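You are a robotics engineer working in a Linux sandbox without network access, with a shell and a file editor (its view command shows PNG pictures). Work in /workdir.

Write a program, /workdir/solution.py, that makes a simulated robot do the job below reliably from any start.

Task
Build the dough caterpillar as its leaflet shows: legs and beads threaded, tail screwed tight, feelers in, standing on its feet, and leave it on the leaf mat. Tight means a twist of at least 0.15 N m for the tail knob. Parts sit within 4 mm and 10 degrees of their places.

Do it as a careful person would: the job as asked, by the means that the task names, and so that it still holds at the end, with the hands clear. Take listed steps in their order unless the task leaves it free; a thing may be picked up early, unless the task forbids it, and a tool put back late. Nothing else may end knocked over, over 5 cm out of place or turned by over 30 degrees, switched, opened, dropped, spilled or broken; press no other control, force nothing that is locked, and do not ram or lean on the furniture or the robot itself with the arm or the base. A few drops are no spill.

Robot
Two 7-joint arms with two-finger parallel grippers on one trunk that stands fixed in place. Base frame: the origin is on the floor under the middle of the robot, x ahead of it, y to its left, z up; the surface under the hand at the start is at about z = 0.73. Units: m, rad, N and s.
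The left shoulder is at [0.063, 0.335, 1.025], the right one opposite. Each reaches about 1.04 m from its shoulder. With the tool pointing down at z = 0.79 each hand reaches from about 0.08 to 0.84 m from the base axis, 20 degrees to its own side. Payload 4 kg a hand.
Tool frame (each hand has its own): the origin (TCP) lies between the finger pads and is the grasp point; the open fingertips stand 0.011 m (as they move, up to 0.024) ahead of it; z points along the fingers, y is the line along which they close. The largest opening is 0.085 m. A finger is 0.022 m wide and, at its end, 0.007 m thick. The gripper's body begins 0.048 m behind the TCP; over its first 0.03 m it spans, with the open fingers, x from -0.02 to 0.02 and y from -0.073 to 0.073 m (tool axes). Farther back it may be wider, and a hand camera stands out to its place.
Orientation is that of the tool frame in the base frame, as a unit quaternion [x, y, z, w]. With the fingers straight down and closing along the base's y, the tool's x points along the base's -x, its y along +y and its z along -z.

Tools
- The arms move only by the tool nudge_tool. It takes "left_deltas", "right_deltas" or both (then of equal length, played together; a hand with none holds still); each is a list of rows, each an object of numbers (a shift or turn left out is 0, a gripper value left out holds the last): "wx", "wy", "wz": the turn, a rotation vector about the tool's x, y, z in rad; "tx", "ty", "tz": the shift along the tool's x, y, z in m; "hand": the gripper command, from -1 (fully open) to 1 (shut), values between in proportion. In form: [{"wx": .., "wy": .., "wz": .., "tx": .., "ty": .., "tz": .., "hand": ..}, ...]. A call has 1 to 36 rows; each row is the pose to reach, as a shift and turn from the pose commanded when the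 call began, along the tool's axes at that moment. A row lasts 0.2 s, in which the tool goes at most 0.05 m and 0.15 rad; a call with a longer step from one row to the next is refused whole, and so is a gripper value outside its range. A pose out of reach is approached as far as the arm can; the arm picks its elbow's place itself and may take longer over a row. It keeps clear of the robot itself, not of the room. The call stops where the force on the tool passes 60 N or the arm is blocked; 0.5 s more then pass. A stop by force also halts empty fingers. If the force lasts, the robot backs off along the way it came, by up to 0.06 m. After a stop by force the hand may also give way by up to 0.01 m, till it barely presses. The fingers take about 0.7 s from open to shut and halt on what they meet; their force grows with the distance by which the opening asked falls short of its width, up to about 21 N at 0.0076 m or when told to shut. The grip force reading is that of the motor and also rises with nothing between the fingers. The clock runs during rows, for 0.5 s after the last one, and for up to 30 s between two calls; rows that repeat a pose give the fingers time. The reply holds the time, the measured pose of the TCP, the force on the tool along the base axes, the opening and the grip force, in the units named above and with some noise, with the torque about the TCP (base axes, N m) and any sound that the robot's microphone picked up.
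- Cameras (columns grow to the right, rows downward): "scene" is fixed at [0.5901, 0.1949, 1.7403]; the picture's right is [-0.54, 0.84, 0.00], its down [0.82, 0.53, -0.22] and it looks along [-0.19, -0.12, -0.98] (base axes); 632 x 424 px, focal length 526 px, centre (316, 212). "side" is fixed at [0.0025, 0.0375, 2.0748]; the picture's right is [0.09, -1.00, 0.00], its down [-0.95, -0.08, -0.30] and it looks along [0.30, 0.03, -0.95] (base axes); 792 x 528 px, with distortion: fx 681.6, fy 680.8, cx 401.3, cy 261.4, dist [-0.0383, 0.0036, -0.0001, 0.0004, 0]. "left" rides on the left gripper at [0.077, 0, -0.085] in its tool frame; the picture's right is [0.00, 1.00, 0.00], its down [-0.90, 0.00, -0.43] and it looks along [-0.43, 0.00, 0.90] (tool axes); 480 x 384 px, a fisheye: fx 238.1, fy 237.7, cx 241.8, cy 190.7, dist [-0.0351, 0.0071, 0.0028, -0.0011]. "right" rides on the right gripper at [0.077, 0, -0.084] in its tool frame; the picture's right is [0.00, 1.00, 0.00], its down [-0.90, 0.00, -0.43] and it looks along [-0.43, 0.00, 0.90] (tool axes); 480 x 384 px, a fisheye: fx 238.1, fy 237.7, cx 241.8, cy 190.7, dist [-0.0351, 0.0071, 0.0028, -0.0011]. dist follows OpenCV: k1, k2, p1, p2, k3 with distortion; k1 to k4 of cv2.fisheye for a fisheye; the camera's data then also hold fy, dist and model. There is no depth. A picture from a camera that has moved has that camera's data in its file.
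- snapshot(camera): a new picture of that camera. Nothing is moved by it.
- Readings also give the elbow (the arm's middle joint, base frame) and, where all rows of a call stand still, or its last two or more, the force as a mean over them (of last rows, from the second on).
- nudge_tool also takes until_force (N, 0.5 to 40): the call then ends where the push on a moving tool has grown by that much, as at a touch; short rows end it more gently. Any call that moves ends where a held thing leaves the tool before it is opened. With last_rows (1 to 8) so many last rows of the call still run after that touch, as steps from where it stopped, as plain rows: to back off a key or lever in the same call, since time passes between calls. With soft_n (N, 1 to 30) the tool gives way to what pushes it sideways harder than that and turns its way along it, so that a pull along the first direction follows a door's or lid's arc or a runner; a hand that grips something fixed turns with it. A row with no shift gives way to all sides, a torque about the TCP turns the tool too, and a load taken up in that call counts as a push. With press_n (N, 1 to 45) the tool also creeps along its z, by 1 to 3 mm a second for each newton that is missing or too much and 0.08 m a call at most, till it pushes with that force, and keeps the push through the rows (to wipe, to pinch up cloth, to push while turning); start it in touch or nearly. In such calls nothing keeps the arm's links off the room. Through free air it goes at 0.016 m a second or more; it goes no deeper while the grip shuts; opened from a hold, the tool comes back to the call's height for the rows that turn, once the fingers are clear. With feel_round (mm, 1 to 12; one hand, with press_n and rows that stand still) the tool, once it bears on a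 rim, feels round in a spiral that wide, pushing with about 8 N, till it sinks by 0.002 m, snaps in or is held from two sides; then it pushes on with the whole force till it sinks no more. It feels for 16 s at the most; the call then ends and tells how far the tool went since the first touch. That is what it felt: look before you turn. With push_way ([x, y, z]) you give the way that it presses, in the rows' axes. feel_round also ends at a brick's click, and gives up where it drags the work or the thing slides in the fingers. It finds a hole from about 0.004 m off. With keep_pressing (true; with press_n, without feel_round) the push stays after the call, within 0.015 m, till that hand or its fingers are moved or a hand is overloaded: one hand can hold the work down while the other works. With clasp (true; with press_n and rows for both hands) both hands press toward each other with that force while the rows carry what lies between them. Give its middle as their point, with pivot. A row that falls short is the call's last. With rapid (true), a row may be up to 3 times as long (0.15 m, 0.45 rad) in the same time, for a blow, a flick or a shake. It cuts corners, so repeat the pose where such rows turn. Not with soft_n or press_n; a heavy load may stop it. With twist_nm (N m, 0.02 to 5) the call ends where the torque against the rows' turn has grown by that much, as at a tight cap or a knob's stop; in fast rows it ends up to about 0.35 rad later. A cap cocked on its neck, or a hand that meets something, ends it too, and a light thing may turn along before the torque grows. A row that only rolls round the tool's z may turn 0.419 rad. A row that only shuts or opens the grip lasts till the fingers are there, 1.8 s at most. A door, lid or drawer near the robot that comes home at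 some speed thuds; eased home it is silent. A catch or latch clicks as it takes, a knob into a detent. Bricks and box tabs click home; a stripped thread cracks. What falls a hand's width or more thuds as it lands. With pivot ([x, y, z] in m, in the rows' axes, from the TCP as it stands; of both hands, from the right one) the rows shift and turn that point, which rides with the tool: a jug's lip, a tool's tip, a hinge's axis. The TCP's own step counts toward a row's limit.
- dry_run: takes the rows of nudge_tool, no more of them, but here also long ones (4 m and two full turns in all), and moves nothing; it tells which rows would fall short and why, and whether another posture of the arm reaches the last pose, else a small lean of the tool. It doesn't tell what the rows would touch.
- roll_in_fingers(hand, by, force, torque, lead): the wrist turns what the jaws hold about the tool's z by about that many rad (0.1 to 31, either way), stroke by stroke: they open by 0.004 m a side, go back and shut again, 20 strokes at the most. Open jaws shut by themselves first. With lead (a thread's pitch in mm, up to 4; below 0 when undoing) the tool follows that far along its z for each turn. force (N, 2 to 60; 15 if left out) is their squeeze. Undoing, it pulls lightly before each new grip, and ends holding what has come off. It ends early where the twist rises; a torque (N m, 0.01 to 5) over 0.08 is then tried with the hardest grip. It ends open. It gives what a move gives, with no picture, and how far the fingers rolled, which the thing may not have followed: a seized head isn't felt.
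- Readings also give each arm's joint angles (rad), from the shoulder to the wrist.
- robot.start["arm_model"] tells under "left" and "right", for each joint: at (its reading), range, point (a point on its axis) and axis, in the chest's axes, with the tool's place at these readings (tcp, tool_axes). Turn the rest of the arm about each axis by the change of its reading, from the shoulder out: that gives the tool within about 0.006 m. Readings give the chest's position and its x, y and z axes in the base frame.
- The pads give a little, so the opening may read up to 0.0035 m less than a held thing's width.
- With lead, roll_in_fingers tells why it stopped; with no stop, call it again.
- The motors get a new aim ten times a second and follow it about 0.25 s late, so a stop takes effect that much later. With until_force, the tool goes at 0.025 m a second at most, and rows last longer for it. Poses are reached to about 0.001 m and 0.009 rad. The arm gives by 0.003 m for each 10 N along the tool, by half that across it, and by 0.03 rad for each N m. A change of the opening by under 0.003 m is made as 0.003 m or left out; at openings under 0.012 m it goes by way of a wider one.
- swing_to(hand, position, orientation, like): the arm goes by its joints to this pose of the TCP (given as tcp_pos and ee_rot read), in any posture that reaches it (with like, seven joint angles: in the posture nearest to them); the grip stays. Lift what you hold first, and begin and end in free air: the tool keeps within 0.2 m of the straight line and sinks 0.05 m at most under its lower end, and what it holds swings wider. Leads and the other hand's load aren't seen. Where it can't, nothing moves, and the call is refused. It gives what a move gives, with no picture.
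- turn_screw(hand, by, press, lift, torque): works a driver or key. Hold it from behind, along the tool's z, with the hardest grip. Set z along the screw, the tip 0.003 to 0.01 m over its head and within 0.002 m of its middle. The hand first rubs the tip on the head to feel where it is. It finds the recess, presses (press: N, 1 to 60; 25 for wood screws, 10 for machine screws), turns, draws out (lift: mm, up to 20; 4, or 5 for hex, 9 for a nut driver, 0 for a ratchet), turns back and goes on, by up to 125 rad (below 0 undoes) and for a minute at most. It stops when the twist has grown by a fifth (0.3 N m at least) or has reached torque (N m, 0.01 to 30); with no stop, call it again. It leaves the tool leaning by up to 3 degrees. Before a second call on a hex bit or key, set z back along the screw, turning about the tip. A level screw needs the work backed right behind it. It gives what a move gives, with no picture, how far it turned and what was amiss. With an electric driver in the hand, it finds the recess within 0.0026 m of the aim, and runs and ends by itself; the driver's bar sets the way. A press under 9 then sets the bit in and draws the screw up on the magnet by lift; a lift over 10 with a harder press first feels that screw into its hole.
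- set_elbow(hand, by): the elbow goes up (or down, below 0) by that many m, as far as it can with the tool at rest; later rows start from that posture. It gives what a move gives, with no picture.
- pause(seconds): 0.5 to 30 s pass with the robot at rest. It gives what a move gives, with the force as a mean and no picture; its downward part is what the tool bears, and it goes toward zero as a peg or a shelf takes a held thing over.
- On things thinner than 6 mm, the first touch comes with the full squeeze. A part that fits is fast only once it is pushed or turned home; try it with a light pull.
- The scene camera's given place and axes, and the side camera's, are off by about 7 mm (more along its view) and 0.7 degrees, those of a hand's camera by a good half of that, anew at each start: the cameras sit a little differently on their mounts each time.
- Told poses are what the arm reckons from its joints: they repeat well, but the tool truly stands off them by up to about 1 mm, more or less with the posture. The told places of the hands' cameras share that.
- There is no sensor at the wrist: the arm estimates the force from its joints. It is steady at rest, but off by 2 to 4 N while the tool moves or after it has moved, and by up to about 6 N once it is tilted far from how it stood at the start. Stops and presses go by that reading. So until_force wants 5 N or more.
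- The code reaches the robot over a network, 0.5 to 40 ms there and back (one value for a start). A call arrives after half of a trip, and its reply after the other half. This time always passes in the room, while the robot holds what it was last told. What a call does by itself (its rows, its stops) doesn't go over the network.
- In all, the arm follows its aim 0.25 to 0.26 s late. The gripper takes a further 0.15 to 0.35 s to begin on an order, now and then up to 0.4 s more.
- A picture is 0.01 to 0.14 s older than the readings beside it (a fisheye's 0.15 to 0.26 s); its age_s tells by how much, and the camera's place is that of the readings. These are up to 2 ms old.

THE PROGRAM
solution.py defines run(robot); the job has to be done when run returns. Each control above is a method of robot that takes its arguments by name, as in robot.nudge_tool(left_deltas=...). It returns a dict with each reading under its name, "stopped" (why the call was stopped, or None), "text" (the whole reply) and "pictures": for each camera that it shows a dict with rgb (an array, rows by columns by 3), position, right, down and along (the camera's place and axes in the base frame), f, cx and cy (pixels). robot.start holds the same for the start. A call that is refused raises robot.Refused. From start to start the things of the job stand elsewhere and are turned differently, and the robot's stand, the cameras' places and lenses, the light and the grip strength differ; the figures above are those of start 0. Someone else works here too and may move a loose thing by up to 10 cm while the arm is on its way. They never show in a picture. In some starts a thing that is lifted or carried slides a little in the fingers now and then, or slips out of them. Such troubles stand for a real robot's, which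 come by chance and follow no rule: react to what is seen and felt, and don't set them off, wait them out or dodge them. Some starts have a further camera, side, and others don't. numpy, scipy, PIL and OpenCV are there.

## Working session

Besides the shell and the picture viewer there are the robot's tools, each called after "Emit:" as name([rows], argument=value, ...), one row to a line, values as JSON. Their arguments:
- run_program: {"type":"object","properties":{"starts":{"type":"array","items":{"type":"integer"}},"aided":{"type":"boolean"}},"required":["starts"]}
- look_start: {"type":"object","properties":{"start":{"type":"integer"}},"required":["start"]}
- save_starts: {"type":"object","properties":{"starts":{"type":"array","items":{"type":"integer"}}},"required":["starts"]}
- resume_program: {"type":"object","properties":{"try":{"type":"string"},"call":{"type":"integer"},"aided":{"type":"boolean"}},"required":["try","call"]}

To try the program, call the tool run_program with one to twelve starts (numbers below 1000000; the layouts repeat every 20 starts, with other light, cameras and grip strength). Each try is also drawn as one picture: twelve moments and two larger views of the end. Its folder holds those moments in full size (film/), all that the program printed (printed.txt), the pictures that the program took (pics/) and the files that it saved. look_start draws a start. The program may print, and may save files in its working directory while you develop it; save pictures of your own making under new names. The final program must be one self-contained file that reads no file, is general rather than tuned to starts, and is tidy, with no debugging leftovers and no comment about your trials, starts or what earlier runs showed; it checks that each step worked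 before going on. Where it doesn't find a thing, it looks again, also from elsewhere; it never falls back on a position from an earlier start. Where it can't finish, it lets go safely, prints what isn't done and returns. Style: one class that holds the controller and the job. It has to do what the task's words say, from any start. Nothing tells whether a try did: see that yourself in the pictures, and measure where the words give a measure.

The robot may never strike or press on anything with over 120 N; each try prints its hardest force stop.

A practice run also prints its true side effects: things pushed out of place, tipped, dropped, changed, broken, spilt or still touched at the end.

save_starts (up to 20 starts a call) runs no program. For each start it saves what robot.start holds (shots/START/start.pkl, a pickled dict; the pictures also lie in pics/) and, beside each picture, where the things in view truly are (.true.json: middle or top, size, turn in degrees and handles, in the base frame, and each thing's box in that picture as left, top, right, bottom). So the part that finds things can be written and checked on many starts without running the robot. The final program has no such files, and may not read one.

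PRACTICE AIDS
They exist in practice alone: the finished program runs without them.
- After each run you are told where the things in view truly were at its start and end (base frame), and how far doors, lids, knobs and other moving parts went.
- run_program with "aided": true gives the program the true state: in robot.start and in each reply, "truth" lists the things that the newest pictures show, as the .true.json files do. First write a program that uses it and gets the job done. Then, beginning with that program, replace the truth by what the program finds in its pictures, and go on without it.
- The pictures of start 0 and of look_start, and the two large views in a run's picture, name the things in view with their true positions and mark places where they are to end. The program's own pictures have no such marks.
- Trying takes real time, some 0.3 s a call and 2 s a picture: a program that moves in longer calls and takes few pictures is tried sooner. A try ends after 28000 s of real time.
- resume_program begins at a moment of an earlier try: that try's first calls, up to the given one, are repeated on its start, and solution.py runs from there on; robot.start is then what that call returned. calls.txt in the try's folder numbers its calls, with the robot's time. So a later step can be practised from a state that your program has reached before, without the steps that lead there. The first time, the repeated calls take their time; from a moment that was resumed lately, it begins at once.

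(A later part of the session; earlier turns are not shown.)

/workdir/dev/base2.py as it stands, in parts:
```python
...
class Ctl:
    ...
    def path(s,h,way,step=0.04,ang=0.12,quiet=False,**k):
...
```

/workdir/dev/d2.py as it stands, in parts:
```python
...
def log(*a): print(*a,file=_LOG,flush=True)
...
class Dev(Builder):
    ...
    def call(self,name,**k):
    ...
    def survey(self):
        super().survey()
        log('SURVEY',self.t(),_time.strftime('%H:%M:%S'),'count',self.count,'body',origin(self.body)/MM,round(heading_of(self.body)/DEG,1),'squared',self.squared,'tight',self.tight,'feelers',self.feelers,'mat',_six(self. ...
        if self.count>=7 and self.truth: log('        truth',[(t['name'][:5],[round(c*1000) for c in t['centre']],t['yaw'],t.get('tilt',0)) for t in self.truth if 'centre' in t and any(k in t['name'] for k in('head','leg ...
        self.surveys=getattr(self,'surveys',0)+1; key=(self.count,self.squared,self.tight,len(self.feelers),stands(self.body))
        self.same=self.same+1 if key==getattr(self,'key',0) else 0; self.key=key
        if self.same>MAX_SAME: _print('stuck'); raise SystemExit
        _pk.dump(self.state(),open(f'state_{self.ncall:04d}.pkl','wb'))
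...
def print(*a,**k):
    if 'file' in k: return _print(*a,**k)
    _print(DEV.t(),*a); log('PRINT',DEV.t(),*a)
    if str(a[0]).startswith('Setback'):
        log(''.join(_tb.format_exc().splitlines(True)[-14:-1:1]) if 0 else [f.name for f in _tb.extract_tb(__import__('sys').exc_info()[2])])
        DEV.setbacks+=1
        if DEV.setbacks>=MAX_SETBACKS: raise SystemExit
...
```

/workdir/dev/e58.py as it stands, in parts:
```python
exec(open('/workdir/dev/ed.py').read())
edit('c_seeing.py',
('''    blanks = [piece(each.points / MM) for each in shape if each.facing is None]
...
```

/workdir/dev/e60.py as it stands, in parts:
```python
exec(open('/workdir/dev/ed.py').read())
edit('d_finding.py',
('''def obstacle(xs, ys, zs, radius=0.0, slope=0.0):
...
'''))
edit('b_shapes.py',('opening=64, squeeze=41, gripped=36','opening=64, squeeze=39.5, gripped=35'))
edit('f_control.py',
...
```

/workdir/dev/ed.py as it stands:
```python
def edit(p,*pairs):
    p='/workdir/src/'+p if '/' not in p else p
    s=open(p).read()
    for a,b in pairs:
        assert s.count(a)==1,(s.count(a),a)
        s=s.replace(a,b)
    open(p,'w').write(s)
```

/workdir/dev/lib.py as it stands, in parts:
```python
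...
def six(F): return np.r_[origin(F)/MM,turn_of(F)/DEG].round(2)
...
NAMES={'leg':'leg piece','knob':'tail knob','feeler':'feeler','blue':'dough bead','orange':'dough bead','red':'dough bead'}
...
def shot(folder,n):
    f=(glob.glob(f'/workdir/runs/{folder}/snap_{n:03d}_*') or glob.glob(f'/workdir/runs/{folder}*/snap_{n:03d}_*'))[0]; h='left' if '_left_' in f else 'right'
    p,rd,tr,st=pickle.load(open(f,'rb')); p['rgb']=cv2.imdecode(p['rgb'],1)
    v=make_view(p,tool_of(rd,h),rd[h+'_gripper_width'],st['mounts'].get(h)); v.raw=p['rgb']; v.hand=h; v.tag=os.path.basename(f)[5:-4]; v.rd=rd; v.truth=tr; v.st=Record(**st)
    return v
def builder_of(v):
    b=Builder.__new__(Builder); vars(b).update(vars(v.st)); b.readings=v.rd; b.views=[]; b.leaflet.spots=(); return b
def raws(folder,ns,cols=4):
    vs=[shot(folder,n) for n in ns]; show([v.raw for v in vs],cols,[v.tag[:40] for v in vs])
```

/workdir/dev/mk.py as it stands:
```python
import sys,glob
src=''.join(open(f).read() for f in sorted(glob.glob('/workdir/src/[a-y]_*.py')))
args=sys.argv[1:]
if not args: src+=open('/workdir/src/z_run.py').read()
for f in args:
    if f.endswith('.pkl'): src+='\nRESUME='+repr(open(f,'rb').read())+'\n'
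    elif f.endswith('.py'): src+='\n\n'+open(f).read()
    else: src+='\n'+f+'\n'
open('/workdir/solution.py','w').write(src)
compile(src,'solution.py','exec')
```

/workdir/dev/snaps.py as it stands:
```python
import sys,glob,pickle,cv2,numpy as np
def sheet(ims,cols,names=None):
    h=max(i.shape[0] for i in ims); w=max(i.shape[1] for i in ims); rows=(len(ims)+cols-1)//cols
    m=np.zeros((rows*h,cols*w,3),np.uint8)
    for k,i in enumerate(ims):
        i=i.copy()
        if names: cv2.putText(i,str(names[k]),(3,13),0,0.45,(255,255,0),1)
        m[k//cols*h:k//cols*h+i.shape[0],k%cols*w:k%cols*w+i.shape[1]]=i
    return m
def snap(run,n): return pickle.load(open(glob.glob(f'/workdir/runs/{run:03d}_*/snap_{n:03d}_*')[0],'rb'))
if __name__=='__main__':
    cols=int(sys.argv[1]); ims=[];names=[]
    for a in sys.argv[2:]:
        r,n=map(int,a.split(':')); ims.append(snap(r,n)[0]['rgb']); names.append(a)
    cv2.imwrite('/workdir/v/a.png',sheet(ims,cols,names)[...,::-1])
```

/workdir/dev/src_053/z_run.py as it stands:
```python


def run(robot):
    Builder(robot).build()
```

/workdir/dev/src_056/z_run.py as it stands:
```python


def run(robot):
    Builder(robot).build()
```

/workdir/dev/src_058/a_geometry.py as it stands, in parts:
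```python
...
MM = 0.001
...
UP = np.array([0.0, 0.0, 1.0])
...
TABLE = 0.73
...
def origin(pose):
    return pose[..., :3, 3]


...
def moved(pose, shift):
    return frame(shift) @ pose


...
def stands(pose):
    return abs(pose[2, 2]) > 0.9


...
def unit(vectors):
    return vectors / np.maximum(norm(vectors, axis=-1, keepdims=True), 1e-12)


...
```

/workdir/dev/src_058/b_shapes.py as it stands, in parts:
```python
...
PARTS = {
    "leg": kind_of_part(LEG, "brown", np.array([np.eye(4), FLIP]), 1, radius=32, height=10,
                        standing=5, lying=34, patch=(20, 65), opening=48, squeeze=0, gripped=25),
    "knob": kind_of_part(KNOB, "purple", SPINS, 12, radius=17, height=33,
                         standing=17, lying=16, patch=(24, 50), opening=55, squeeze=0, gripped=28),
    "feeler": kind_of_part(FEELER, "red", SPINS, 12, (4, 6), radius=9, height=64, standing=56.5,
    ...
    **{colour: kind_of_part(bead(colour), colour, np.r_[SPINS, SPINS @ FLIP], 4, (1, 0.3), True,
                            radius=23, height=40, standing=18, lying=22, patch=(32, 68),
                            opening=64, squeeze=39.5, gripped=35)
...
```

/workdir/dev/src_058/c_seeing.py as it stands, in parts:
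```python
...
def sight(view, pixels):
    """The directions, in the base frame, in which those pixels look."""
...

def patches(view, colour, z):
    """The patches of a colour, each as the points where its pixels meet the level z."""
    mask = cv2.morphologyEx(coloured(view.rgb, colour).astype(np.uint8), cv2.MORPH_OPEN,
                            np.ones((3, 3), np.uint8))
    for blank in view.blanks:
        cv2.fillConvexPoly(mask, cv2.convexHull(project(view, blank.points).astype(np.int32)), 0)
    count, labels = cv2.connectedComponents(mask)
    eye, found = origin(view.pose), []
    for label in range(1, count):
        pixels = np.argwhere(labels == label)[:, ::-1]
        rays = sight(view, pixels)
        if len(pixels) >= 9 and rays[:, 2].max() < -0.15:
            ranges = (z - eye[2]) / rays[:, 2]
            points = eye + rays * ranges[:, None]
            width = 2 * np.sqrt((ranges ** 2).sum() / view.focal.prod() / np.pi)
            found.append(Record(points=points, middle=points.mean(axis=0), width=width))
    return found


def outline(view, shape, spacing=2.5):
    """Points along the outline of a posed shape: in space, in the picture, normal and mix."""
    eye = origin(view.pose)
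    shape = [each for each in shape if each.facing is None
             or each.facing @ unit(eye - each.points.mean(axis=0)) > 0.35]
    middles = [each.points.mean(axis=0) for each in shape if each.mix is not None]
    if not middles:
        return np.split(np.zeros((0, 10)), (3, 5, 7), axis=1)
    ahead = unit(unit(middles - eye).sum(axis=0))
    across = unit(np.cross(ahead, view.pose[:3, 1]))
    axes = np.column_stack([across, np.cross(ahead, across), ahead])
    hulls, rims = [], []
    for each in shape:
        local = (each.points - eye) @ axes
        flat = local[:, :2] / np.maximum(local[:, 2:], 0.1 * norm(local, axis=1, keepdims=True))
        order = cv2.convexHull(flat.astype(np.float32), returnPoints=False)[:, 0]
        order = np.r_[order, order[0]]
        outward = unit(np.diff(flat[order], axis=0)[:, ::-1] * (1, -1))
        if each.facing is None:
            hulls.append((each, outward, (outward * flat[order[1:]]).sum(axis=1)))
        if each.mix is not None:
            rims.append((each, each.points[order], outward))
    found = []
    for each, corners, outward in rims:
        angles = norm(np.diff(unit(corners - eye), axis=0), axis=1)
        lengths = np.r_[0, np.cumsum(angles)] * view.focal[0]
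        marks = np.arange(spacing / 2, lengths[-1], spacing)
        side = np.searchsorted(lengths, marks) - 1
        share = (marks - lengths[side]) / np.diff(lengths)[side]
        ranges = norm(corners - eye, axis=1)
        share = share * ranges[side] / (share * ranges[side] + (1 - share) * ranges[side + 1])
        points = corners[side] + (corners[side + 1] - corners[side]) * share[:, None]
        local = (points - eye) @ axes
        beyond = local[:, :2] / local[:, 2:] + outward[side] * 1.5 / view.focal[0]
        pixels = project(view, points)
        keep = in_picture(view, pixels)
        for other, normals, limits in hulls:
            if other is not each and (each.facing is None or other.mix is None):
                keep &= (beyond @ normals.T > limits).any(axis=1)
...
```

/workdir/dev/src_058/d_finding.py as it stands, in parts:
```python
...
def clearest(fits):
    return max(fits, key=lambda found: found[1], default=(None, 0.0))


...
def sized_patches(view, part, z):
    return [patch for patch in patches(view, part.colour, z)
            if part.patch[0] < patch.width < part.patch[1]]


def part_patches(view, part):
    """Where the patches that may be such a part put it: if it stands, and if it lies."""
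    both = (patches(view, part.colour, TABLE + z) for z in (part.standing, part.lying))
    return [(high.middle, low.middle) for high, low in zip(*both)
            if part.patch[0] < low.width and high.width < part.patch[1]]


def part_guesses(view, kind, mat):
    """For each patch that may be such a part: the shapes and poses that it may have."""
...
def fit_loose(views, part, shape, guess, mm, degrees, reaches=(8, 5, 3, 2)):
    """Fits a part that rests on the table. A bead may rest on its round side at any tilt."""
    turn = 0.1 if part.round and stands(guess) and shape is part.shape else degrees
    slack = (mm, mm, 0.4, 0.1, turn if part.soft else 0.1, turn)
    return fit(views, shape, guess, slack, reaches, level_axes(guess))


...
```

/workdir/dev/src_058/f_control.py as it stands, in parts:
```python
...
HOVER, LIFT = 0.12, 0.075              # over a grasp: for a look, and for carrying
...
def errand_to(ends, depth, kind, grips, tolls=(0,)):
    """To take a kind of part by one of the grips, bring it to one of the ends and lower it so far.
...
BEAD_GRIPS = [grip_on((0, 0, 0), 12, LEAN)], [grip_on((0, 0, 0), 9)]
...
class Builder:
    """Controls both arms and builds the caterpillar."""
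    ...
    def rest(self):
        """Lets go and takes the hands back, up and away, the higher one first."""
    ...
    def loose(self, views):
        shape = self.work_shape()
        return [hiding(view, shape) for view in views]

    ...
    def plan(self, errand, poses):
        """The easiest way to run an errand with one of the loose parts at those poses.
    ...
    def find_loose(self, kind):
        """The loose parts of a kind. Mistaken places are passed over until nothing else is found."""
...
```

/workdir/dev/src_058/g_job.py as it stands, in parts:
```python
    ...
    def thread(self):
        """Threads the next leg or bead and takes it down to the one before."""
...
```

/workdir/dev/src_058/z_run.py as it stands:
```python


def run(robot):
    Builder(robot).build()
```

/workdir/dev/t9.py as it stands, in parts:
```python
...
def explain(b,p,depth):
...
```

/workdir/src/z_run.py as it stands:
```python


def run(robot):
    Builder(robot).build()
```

```bash
cd /workdir; grep -h "left the tool" runs/058*/log.txt | cut -c1-230; cat dev/lg.sh
```

```text
      [499s c301] nudge_tool grip<grip left [0.3719, 0.196, 0.7565] F [-0.8, -0.8, 0.6] w 0.0403 ['stopped in row 1 (left hand): the held thing left the tool; the commanded pose is now the measured one']
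      [212s c111] nudge_tool grip<grip right [0.329, 0.0073, 0.7579] F [-2.5, 1.1, 1.6] w 0.0408 ['stopped in row 1 (right hand): the held thing left the tool; the commanded pose is now the measured one']
      [716s c451] nudge_tool grip<grip left [0.4557, 0.2855, 0.7581] F [-0.2, 0.8, -0.6] w 0.0408 ['stopped in row 1 (left hand): the held thing left the tool; the commanded pose is now the measured one']
      [760s c483] nudge_tool look_from_both_sides<feel_onto_rod left [0.447, 0.1359, 1.0345] F [0.2, 1.1, -0.8] w 0.0384 ['stopped in row 6 (left hand): the held thing left the tool; the commanded pose is now the measured one']
      [201s c110] nudge_tool grip<grip right [0.379, -0.0159, 0.7579] F [-1.3, 0.0, -0.1] w 0.0405 ['stopped in row 1 (right hand): the held thing left the tool; the commanded pose is now the measured one']
      [263s c150] nudge_tool grip<grip right [0.4684, -0.2398, 0.7575] F [-0.4, -2.4, 0.2] w 0.0399 ['stopped in row 1 (right hand): the held thing left the tool; the commanded pose is now the measured one']
      [308s c177] nudge_tool grip<grip right [0.4656, -0.2289, 0.7579] F [-2.8, -2.2, 0.0] w 0.042 ['stopped in row 1 (right hand): the held thing left the tool; the commanded pose is now the measured one']
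      [507s c295] nudge_tool grip<grip right [0.328, -0.1118, 0.7575] F [0.6, 1.4, -1.9] w 0.0405 ['stopped in row 1 (right hand): the held thing left the tool; the commanded pose is now the measured one']
      [571s c336] nudge_tool grip<grip right [0.3221, 0.1719, 0.7581] F [0.8, -0.4, 2.0] w 0.0399 ['stopped in row 1 (right hand): the held thing left the tool; the commanded pose is now the measured one']
      [718s c437] nudge_tool grip<grip left [0.4307, 0.3058, 0.7576] F [-0.8, 1.2, 1.7] w 0.0399 ['stopped in row 1 (left hand): the held thing left the tool; the commanded pose is now the measured one']
      [196s c110] nudge_tool grip<grip right [0.3817, -0.0009, 0.7573] F [0.0, -0.6, -0.7] w 0.0408 ['stopped in row 1 (right hand): the held thing left the tool; the commanded pose is now the measured one']
      [443s c261] nudge_tool grip<grip right [0.3714, -0.1186, 0.7586] F [-0.1, -0.4, -1.0] w 0.0424 ['stopped in row 1 (right hand): the held thing left the tool; the commanded pose is now the measured one']
      [777s c486] nudge_tool deliver<bring left [0.4928, 0.3307, 0.7775] F [-1.7, -1.7, 1.2] w 0.04 ['stopped in row 1 (left hand): the held thing left the tool; the commanded pose is now the measured one']
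      [673s c407] nudge_tool deliver<bring left [0.4383, 0.2845, 0.7769] F [-0.4, -0.8, -0.5] w 0.0404 ['stopped in row 1 (left hand): the held thing left the tool; the commanded pose is now the measured one']
      [214s c115] nudge_tool deliver<bring right [0.3755, 0.0305, 0.9533] F [-0.7, -0.4, -1.9] w 0.0391 ['stopped in row 16 (right hand): the held thing left the tool; the commanded pose is now the measured one']
      [263s c144] nudge_tool deliver<bring right [0.38, -0.0126, 0.7774] F [1.1, -0.5, -0.8] w 0.04 ['stopped in row 1 (right hand): the held thing left the tool; the commanded pose is now the measured one']
      [341s c193] nudge_tool deliver<bring right [0.4989, -0.2233, 0.7764] F [3.2, -1.5, -2.0] w 0.04 ['stopped in row 1 (right hand): the held thing left the tool; the commanded pose is now the measured one']
      [519s c299] nudge_tool grip<grip right [0.3215, -0.0814, 0.7582] F [-0.3, 0.5, 0.8] w 0.04 ['stopped in row 1 (right hand): the held thing left the tool; the commanded pose is now the measured one']
      [728s c445] nudge_tool deliver<bring left [0.4517, 0.2259, 0.903] F [0.3, 0.2, -0.2] w 0.0391 ['stopped in row 9 (left hand): the held thing left the tool; the commanded pose is now the measured one']
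      [196s c110] nudge_tool grip<grip right [0.3512, -0.0104, 0.7576] F [-0.1, 0.1, 3.1] w 0.0404 ['stopped in row 1 (right hand): the held thing left the tool; the commanded pose is now the measured one']
      [244s c138] nudge_tool grip<grip right [0.3592, -0.0187, 0.7581] F [0.0, 2.4, 0.8] w 0.0396 ['stopped in row 1 (right hand): the held thing left the tool; the commanded pose is now the measured one']
      [531s c316] nudge_tool grip<grip right [0.3496, -0.1067, 0.7579] F [0.2, -1.1, -0.7] w 0.04 ['stopped in row 1 (right hand): the held thing left the tool; the commanded pose is now the measured one']
      [592s c342] nudge_tool grip<grip right [0.3452, -0.0992, 0.7572] F [-0.4, 1.6, 0.5] w 0.0396 ['stopped in row 1 (right hand): the held thing left the tool; the commanded pose is now the measured one']
      [882s c536] nudge_tool grip<grip left [0.457, 0.3397, 0.7568] F [-0.6, 2.1, -1.0] w 0.0404 ['stopped in row 1 (left hand): the held thing left the tool; the commanded pose is now the measured one']
      [245s c135] nudge_tool grip<grip right [0.3217, 0.1073, 0.7577] F [2.9, 1.8, 0.3] w 0.0391 ['stopped in row 1 (right hand): the held thing left the tool; the commanded pose is now the measured one']
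      [198s c114] nudge_tool deliver<bring right [0.3667, -0.0089, 0.8323] F [-1.0, 0.7, 0.7] w 0.0392 ['stopped in row 7 (right hand): the held thing left the tool; the commanded pose is now the measured one']
#!/bin/bash
# lg.sh folder fromcall tocall
python3 - "$@" <<'P'
import sys,re
f,a,b=sys.argv[1],int(sys.argv[2]),int(sys.argv[3]); c=0
for l in open(f'/workdir/runs/{f}/log.txt'):
    m=re.search(r's c(\d+)\]',l)
    if m: c=int(m.group(1))
    if a<=c<=b and not re.search(r'look \d+ .*(survey<|look_at_load)|is_there|swing_to|^\[.build',l):
        l=re.sub(r' +',' ',l.rstrip()).replace('the force on the tool changed by as much as was asked; the commanded pose now l','TOUCH').replace('; the commanded pose is now the measured one','')
        l=re.sub(r' mat \[.*?\] leaflet \S+| \d\d:\d\d:\d\d|tight False feelers \[\]','',l)
        print(l[:190])
P
```

```bash
cd /workdir; dev/lg.sh 058_start67 120 200 | head -60; ls runs/058_start67/snap_* | sed -n 25,40p; cat > /tmp/v.py <<'EOF'
exec(open('dev/lib.py').read())
raws('058_start67',[24,25,26,27,28,29],3)
EOF
python3 /tmp/v.py
```

```text
 look 23 [206s c120] right deliver<bring
PRINT [206s c120] Setback: the right hand has lost its part.
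SURVEY [215s c128] count 1 body [491.35 102.67 753.01] -3.2 squared False  next ['setting up the head']
SURVEY [218s c132] count 1 body [491.35 102.67 753.01] -3.2 squared True  next ['threading the legs and beads']
 find_parts blue 2 views: [([356.4, 169.3], 0, 'up')]
 plan blue left cost 10.3 toll 0.0 from [356.4 169.25] heading 90 lean 40 to [ 491.35 102.67 1025.01] heading -3 high
 plan blue right cost 1.6 toll 0.0 from [589.78 -98.99] heading 120 lean 40 to [ 491.35 102.67 1025.01] heading 87
 plan blue right cost 1.6 toll 0.0 from [484.78 -99. ] heading 60 lean 40 to [ 491.35 102.67 1025.01] heading 87
 plan blue right cost 1.7 toll 0.0 from [354.76 80.98] heading 120 lean 40 to [ 491.35 102.67 1025.01] heading 87
 plan blue right cost 1.8 toll 0.0 from [ 374.79 -119.02] heading -180 lean 40 to [ 491.35 102.67 1025.01] heading 87
 plan blue left cost 7.6 toll 1.7 from [356.4 169.25] heading -90 lean 0 to [354.76 80.98 823. ] heading -90
 plan blue left cost 7.6 toll 1.7 from [356.4 169.25] heading -90 lean 0 to [354.76 80.98 823. ] heading -90
 off [251s c133] travel<fetch left [-1.3 -0.7 -0.4 0.2 -0.1 -0.2] q [ 0.69 0.32 0.24 2.12 -0.12 0.72 -1.94]
 look 28 [253s c136] left fetch<put_by
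 find_parts blue 1 views: []
PRINT [253s c136] Setback: the blue is no longer where it was.
SURVEY [264s c144] count 1 body [491.35 102.67 753.01] -3.2 squared False  next ['setting up the head']
SURVEY [267s c148] count 1 body [491.35 102.67 753.01] -3.2 squared True  next ['threading the legs and beads']
 find_parts blue 2 views: [([356.5, 169.1], 0, 'up')]
 look 33 [274s c152] left search<find_loose
 find_parts blue 3 views: [([356.5, 169.1], 0, 'up')]
 look 34 [283s c158] right search<find_loose
 find_parts blue 4 views: [([356.5, 169.1], 0, 'up')]
 look 35 [299s c165] left search<find_loose
 find_parts blue 5 views: [([356.5, 169.1], 0, 'up')]
 look 36 [320s c173] right search<find_loose
 find_parts blue 6 views: [([356.5, 169.1], 0, 'up')]
PRINT [328s c176] Setback: no loose blue is to be seen.
SURVEY [333s c180] count 1 body [491.35 102.67 753.01] -3.2 squared False  next ['setting up the head']
SURVEY [336s c184] count 1 body [491.35 102.67 753.01] -3.2 squared True  next ['threading the legs and beads']
 find_parts blue 2 views: [([356.1, 171.9], 0, 'up')]
 plan blue right cost 2.0 toll 0.0 from [356.11 171.88] heading -0 lean 40 to [ 491.35 102.67 1025.01] heading -3
 plan blue right cost 2.0 toll 0.0 from [356.11 171.88] heading -0 lean 40 to [ 491.35 102.67 1025.01] heading -3
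 look 41 [354s c189] right fetch<bring
 find_parts blue 1 views: []
PRINT [354s c189] Setback: the blue is no longer where it was.
SURVEY [370s c198] count 1 body [491.35 102.67 753.01] -3.2 squared False  next ['setting up the head']
runs/058_start67/snap_024_left_survey-survey.pkl
runs/058_start67/snap_025_right_survey-survey.pkl
runs/058_start67/snap_026_left_survey-survey.pkl
runs/058_start67/snap_027_right_survey-survey.pkl
runs/058_start67/snap_028_left_fetch-put_by.pkl
runs/058_start67/snap_029_left_survey-survey.pkl
runs/058_start67/snap_030_right_survey-survey.pkl
runs/058_start67/snap_031_left_survey-survey.pkl
runs/058_start67/snap_032_right_survey-survey.pkl
runs/058_start67/snap_033_left_search-find_loose.pkl
runs/058_start67/snap_034_right_search-find_loose.pkl
runs/058_start67/snap_035_left_search-find_loose.pkl
runs/058_start67/snap_036_right_search-find_loose.pkl
runs/058_start67/snap_037_left_survey-survey.pkl
runs/058_start67/snap_038_right_survey-survey.pkl
runs/058_start67/snap_039_left_survey-survey.pkl
```

View /workdir/v/a.png

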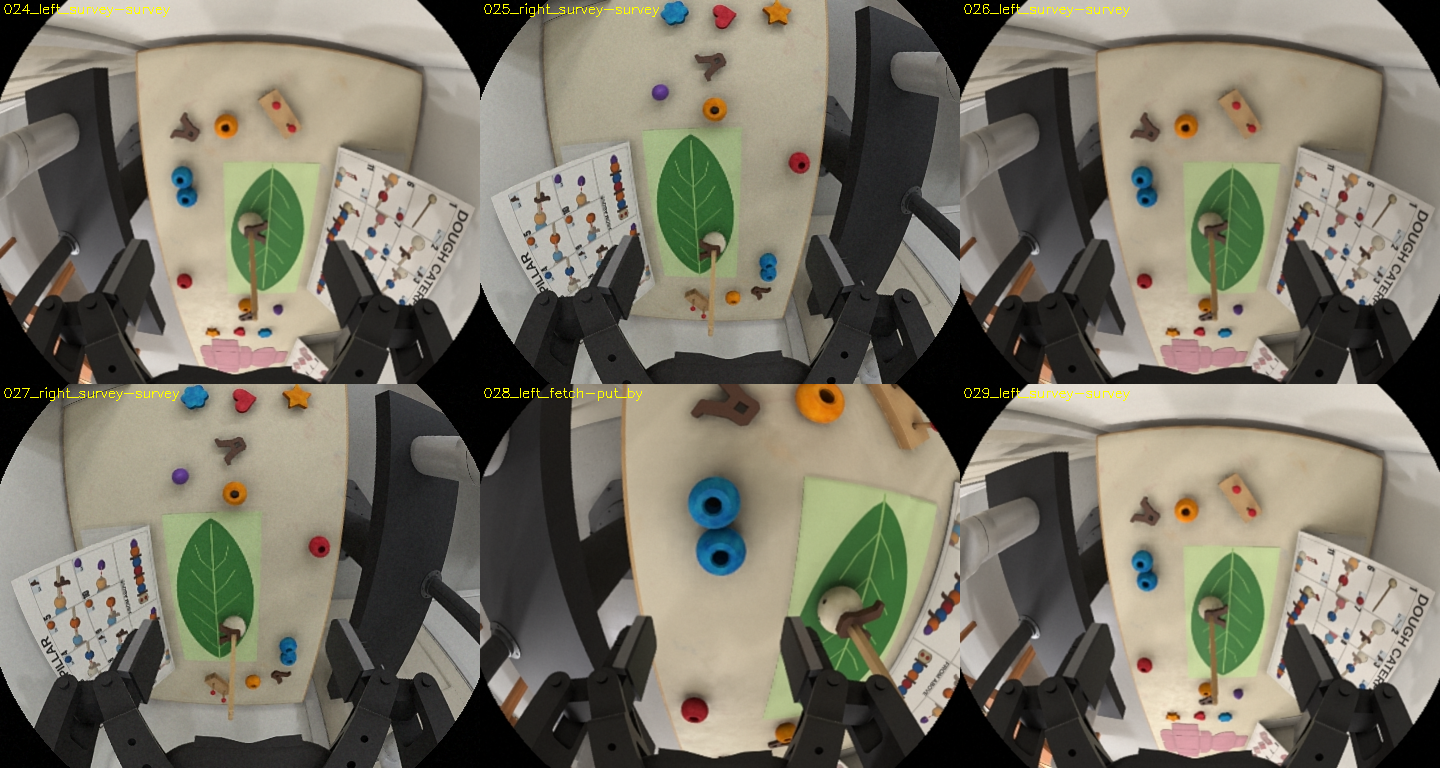

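```bash
cd /workdir; cat > dev/t72.py <<'EOF'
exec(open('dev/lib.py').read())
import collections
W=collections.defaultdict(list)
fs=[f for f in sorted(glob.glob('runs/05[368]_start*/snap_*')) if 'survey' in f or 'fetch-' in f and 'pick_up' not in f]
r=np.random.default_rng(int(sys.argv[1])); fs=[fs[i] for i in r.permutation(len(fs))[:350]]
for f in fs:
    v=shot(f.split('/')[1],int(os.path.basename(f)[5:8]))
    if not v.truth or v.st.body is None: continue
    b=builder_of(v); lv=b.loose([v])[0]
    for kind,part in PARTS.items():
        for p in patches(lv,part.colour,TABLE+part.standing):
            for t in v.truth:
                if t['name']==NAMES[kind] and 'centre' in t and t['centre'][2]<0.77 and norm(np.array(t['centre'][:2])-p.middle[:2])<0.02 and abs(t['centre'][0]-b.body[0,3])+abs(t['centre'][1]-b.body[1,3])>0.05:
                    steep=unit(origin(v.pose)-p.middle)[2]
                    W[kind,steep>0.5].append((p.width/MM,f))
for k,w in sorted(W.items()):
    a=np.array([x for x,_ in w]); print(k,len(a),np.percentile(a,(0,2,10,50,90,98,100)).round(0),[ (round(x),f[5:26]) for x,f in sorted(w)[-3:]])
EOF
python3 dev/t72.py 0
```

```text
('blue', np.False_) 15 [36. 37. 41. 43. 45. 47. 47.] [(45, '058_start61/snap_020_'), (46, '053_start6/snap_035_r'), (47, '053_start36/snap_026_')]
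('blue', np.True_) 242 [ 8. 40. 41. 43. 45. 45. 58.] [(46, '056_start48/snap_011_'), (46, '056_start48/snap_043_'), (58, '058_start67/snap_027_')]
('feeler', np.False_) 28 [ 8.  9. 10. 12. 14. 17. 17.] [(16, '056_start54/snap_058_'), (16, '058_start60/snap_029_'), (17, '053_start12/snap_064_')]
('feeler', np.True_) 355 [ 4. 10. 11. 13. 14. 15. 15.] [(15, '056_start54/snap_088_'), (15, '056_start54/snap_043_'), (15, '056_start54/snap_143_')]
('knob', np.False_) 13 [18. 18. 19. 31. 32. 32. 32.] [(32, '053_start38/snap_058_'), (32, '058_start56/snap_043_'), (32, '058_start66/snap_100_')]
('knob', np.True_) 232 [12. 19. 26. 31. 32. 33. 35.] [(33, '056_start50/snap_029_'), (33, '058_start64/snap_053_'), (35, '058_start65/snap_070_')]
('leg', np.False_) 24 [ 9. 10. 13. 34. 38. 40. 40.] [(38, '053_start38/snap_058_'), (39, '056_start48/snap_011_'), (40, '058_start61/snap_028_')]
('leg', np.True_) 369 [ 7. 26. 35. 42. 45. 46. 48.] [(47, '053_start39/snap_049_'), (47, '053_start39/snap_052_'), (48, '053_start39/snap_089_')]
('orange', np.False_) 29 [20. 21. 29. 43. 45. 46. 47.] [(45, '056_start48/snap_043_'), (46, '056_start51/snap_011_'), (47, '058_start61/snap_028_')]
('orange', np.True_) 307 [16. 24. 35. 41. 42. 43. 47.] [(44, '056_start40/snap_011_'), (45, '053_start12/snap_064_'), (47, '058_start61/snap_070_')]
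('red', np.False_) 9 [39. 39. 42. 43. 46. 46. 46.] [(45, '056_start50/snap_029_'), (45, '053_start38/snap_029_'), (46, '053_start6/snap_035_r')]
('red', np.True_) 159 [21. 37. 38. 40. 43. 44. 45.] [(45, '056_start48/snap_043_'), (45, '056_start48/snap_011_'), (45, '058_start58/snap_011_')]
```

```bash
cd /workdir; cat > dev/e61.py <<'EOF'
exec(open('/workdir/dev/ed.py').read())
edit('c_seeing.py',
('''def patches(view, colour, z):
    """The patches of a colour, each as the points where its pixels meet the level z."""
''','''def patch_of(view, rays, z):
    """The points where those lines of sight meet the level z, their middle and their width."""
    ranges = (z - view.pose[2, 3]) / rays[:, 2]
    points = origin(view.pose) + rays * ranges[:, None]
    return Record(points=points, middle=points.mean(axis=0),
                  width=2 * np.sqrt((ranges ** 2).sum() / view.focal.prod() / np.pi))


def patches(view, colour, z, widest=np.inf):
    """The patches of a colour at the level z; one too wide is taken for two that touch."""
'''),
('''    eye, found = origin(view.pose), []
    for label in range(1, count):
        pixels = np.argwhere(labels == label)[:, ::-1]
        rays = sight(view, pixels)
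        if len(pixels) >= 9 and rays[:, 2].max() < -0.15:
            ranges = (z - eye[2]) / rays[:, 2]
            points = eye + rays * ranges[:, None]
            width = 2 * np.sqrt((ranges ** 2).sum() / view.focal.prod() / np.pi)
            found.append(Record(points=points, middle=points.mean(axis=0), width=width))
    return found
''','''    found = []
    for label in range(1, count):
        rays = sight(view, np.argwhere(labels == label)[:, ::-1])
        if len(rays) >= 9 and rays[:, 2].max() < -0.15:
            lengthwise = (rays - rays.mean(axis=0)) @ np.linalg.eigh(np.cov(rays.T))[1][:, -1]
            halves = (lengthwise > 0) & (patch_of(view, rays, z).width > widest)
            found += [patch_of(view, rays[halves == half], z) for half in set(halves)]
    return found
'''))
edit('d_finding.py',
('''    return [patch for patch in patches(view, part.colour, z)
''','''    return [patch for patch in patches(view, part.colour, z, part.patch[1])
'''),
('''    both = (patches(view, part.colour, TABLE + z) for z in (part.standing, part.lying))
    return [(high.middle, low.middle) for high, low in zip(*both)
            if part.patch[0] < low.width and high.width < part.patch[1]]
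''','''    eye = origin(view.pose)
    farther = (eye[2] - TABLE - part.lying) / (eye[2] - TABLE - part.standing)
    return [(patch.middle, eye + farther * (patch.middle - eye))
            for patch in sized_patches(view, part, TABLE + part.standing)]
'''))
edit('b_shapes.py',('patch=(20, 65)','patch=(20, 53)'),('patch=(32, 68)','patch=(31, 50)'))
EOF
python3 dev/e61.py; cat > /tmp/v.py <<'EOF'
exec(open('dev/lib.py').read())
for n in [24,25,28,33,34,35,36,41]:
    v=shot('058_start67',n); b=builder_of(v); lv=b.loose([v])[0]; part=PARTS['blue']; out=[]
    for options in part_guesses(lv,'blue',b.mat):
        pose,score=clearest((p,s*(1 if stands(p) else .87)) for p,s in [fit_loose([lv],part,sh,g,8,15) for sh,g in options]); out.append((six(pose)[:2].round(0).tolist(),stands(pose),round(score,2)))
    print(n,v.tag,out)
vs=[shot('058_start67',n) for n in (26,27)]; b=builder_of(vs[1]); b.views=vs
exec('def explain'+open('dev/t9.py').read().split('def explain')[1].split('def trial')[0])
class Stop(Exception): pass
def fetch(e,poses):
    p=b.plan(e,poses); print('toll',p.toll); explain(b,p,e.depth); raise Stop
b.fetch=fetch
try: b.thread()
except Stop: pass
EOF
python3 /tmp/v.py
```

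```text
24 024_left_survey-survey [([356.0, 170.0], np.True_, np.float64(0.83)), ([350.0, 214.0], np.True_, np.float64(0.98))]
25 025_right_survey-survey [([558.0, -392.0], np.False_, np.float64(0.67)), ([357.0, 168.0], np.True_, np.float64(0.84)), ([350.0, 212.0], np.True_, np.float64(0.77))]
28 028_left_fetch-put_by [([356.0, 169.0], np.True_, np.float64(0.8)), ([350.0, 213.0], np.True_, np.float64(0.83))]
33 033_left_search-find_loose [([561.0, -382.0], np.False_, np.float64(0.51)), ([352.0, 214.0], np.True_, np.float64(0.94)), ([357.0, 169.0], np.True_, np.float64(0.85))]
34 034_right_search-find_loose [([561.0, -392.0], np.False_, np.float64(0.63)), ([356.0, 170.0], np.True_, np.float64(0.87)), ([349.0, 216.0], np.True_, np.float64(0.77))]
35 035_left_search-find_loose [([356.0, 168.0], np.True_, np.float64(0.85)), ([350.0, 213.0], np.True_, np.float64(0.93)), ([553.0, -381.0], np.True_, np.float64(0.49))]
36 036_right_search-find_loose [([356.0, 169.0], np.True_, np.float64(0.94)), ([350.0, 213.0], np.True_, np.float64(0.81)), ([556.0, -390.0], np.False_, np.float64(0.64))]
41 041_right_fetch-bring [([357.0, 168.0], np.True_, np.float64(0.9)), ([351.0, 213.0], np.True_, np.float64(0.88))]
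toll 1.6855185419165186
    left part [0.356 0.17 ] grasp heading -90 end heading -90 cost 2.5:
       reach base 0.5 strain 0.09 q [ 0.6  0.6  0.1  2.2 -0.3  0.3 -1.8]
       carry base 0.1 strain 0.07 q [ 0.7  0.4  0.2  2.2 -0.2  0.6 -1.9]
       lower base 0.2 strain 0.00 q [ 0.8  0.7  0.2  2.1 -0.2  0.4 -2. ]
```

```bash
cd /workdir; cat > /tmp/v.py <<'EOF'
import glob,re,collections
T=collections.defaultdict(list)
for d in sorted(glob.glob('runs/057*')):
    rows=[l.split() for l in open(d+'/log.txt') if l.startswith('##') and 'roll' not in l and 'ERR' not in l]
    line=[]
    for r in rows:
        kind,i,name,dt,first,second=r[1:7]
        a=first.split(',')[-1]; stop='!' in a; w1,f1=map(float,a.strip('!').split('/')); w2,f2=map(float,second.strip('!').split('/'))
        if f1<0.3 and f2<0.3 and not stop and i=='0': skip=True
        elif i=='0': skip=False
        if skip: continue
        an=stop or f1>4.5 or max(w1,w2)>41.5
        T[name].append((an,float(dt))); 
        line.append(f"{'#' if i=='0' else ''}{name[-4:]}:{dt}:{w1}/{f1}{'!' if stop else ''}")
    if d[-2:] in('47','54'): print(d,' '.join(line))
for k,v in T.items(): print(k,len(v),sum(a for a,_ in v))
EOF
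python3 /tmp/v.py
```

```text
runs/057_start47 #om60:1.30:40.0/1.5 om64:1.50:39.1/1.8 teps:3.60:38.0/3.4 ramp:3.10:38.0/2.7 ving:2.10:38.9/2.1 om48:1.40:39.1/1.9 om51:1.30:38.9/2.4 om54:1.10:39.1/1.6 om57:1.50:38.9/2.3 #teps:3.50:38.3/3.1 ramp:3.00:40.0/0.4! ving:2.20:38.3/1.4 om48:0.90:39.7/1.0 om51:1.10:39.7/1.2 om54:1.10:38.3/1.8 om57:1.30:38.3/1.4 om60:1.30:38.3/1.0 om64:1.30:39.7/0.9 #ving:2.30:38.9/2.3 om48:1.10:39.7/2.8 om51:1.10:40.0/1.6 om54:1.30:38.9/2.4 om57:1.10:40.0/1.4 om60:1.40:39.1/1.3 om64:1.10:35.7/24.5 teps:3.60:40.3/0.9 ramp:2.90:39.1/0.8 #om51:1.20:40.0/1.9 om54:1.70:39.7/0.4! om57:1.30:38.3/1.3 om60:1.10:39.7/0.9 om64:1.30:39.7/1.1 teps:3.60:38.9/0.9 ramp:2.90:39.1/1.2 ving:2.30:38.9/1.5 om48:1.10:38.3/1.4 #om57:1.30:40.0/1.5 om60:1.10:39.1/3.1 om64:1.10:39.1/3.1 teps:3.80:48.4/0.0! ramp:3.60:34.5/0.0 ving:2.30:40.0/1.0 om48:1.10:40.3/0.7 om51:1.10:39.7/0.8 om54:0.90:39.7/0.3
runs/057_start54 #om54:1.30:40.0/1.6 om57:1.30:39.7/1.7 om60:1.10:40.0/2.0 om64:1.80:40.3/0.3! teps:3.70:39.7/0.8 ramp:3.00:40.0/0.4 ving:1.70:38.7/1.5! om48:1.20:40.0/0.7 om51:1.20:36.5/17.0 #om60:1.20:40.0/2.4 om64:1.50:39.0/1.5 teps:4.10:40.3/0.7! ramp:2.90:39.7/1.1 ving:2.10:39.7/0.7 om48:1.30:38.7/0.9 om51:1.40:38.7/1.3 om54:2.00:40.0/0.0! om57:1.10:39.7/1.4 #ving:2.00:40.0/0.2! om48:1.00:39.7/1.0 om51:1.20:40.0/1.3 om54:1.10:38.7/1.2 om57:1.30:40.0/1.3 om60:1.80:40.0/0.4! om64:1.90:40.0/0.1! teps:3.80:34.6/13.3 ramp:2.90:39.0/0.7 #om51:1.10:40.0/1.4 om54:1.30:38.4/2.6 om57:1.10:40.0/1.4 om60:1.50:39.0/2.1 om64:1.50:38.7/2.4 teps:4.30:40.6/0.6! ramp:3.10:39.0/1.2 ving:2.30:39.0/1.4 om48:1.10:39.7/1.1
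steps 36 9
ramp 36 5
moving 36 8
from48 36 8
from51 36 6
from54 36 11
from57 36 5
from60 36 6
from64 36 12
```

```bash
cd /workdir; cat > dev/x59.py <<'EOF'
def run(robot):
    global DEV
    import os
    start=int(os.getcwd().split('start')[-1])
    class D(Dev):
        def grip(self,hand,opening):
            return trial(hand) if 0.037<opening<0.042 else Dev.grip(self,hand,opening)
    DEV=b=D(robot); b.setbacks=0; b.truth=None
    b.survey(); A=39.7; cmd=lambda mm:1-2*mm/85
    def rd(hand):
        r=b.readings; return f"{r[hand+'_gripper_width']*1000:.1f}/{r[hand+'_finger_force']:.1f}{'!' if r['stopped'] else ''}"
    def g(hand,mm): Builder.grip(b,hand,mm*MM); return rd(hand)
    def rows(hand,asks):
        n=len(asks)
        b.call('nudge_tool',**{hand+'_deltas':[dict(hand=cmd(a),tx=0.0002*((n-i)%2==0)) for i,a in enumerate(asks)]}); return rd(hand)
    def slow(hand):
        g(hand,42.9); b.call('pause',seconds=1.0); return g(hand,A)
    methods={'direct':(52,lambda h:g(h,A)),
     'dip1':(48,lambda h:rows(h,[A-3.2,A,A,A])),
     'dip2':(48,lambda h:rows(h,[A-3.2,A-3.2,A,A,A,A])),
     'dither':(48,lambda h:rows(h,[A-3.2,A,A-3.2,A,A,A])),
     'pecks':(48,lambda h:rows(h,[42.7,45.9,41.2,44.4,A,A])),
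     'light':(52,lambda h:g(h,41)),
     'slow':(48,slow)}
    names=list(methods); b.k=start
    def trial(hand):
        b.k+=2
        for i in range(2*len(names)):
            name=names[(i+b.k)%len(names)]; o,f=methods[name]
            Builder.grip(b,hand,o*MM); t=b.readings['t']; first=f(hand); dt=b.readings['t']-t
            b.call('pause',seconds=0.5); log('##',kind,i,name,f'{dt:.2f}',first,rd(hand))
        Builder.grip(b,hand,0.064)
        raise KeyError
    for kind in ('blue','orange','red'):
        for pose in b.find_loose(kind):
            if pose[1,3]<-0.33: continue
            try: b.fetch(errand_to([moved(pose,LIFT*UP)],LIFT,kind,BEAD_GRIPS[0]),[pose])
            except KeyError: pass
            except RuntimeError as e: log('ERR',e)
            b.rest()
EOF
python3 dev/mk.py dev/d2.py dev/x59.py
```

```text
(no output)
```

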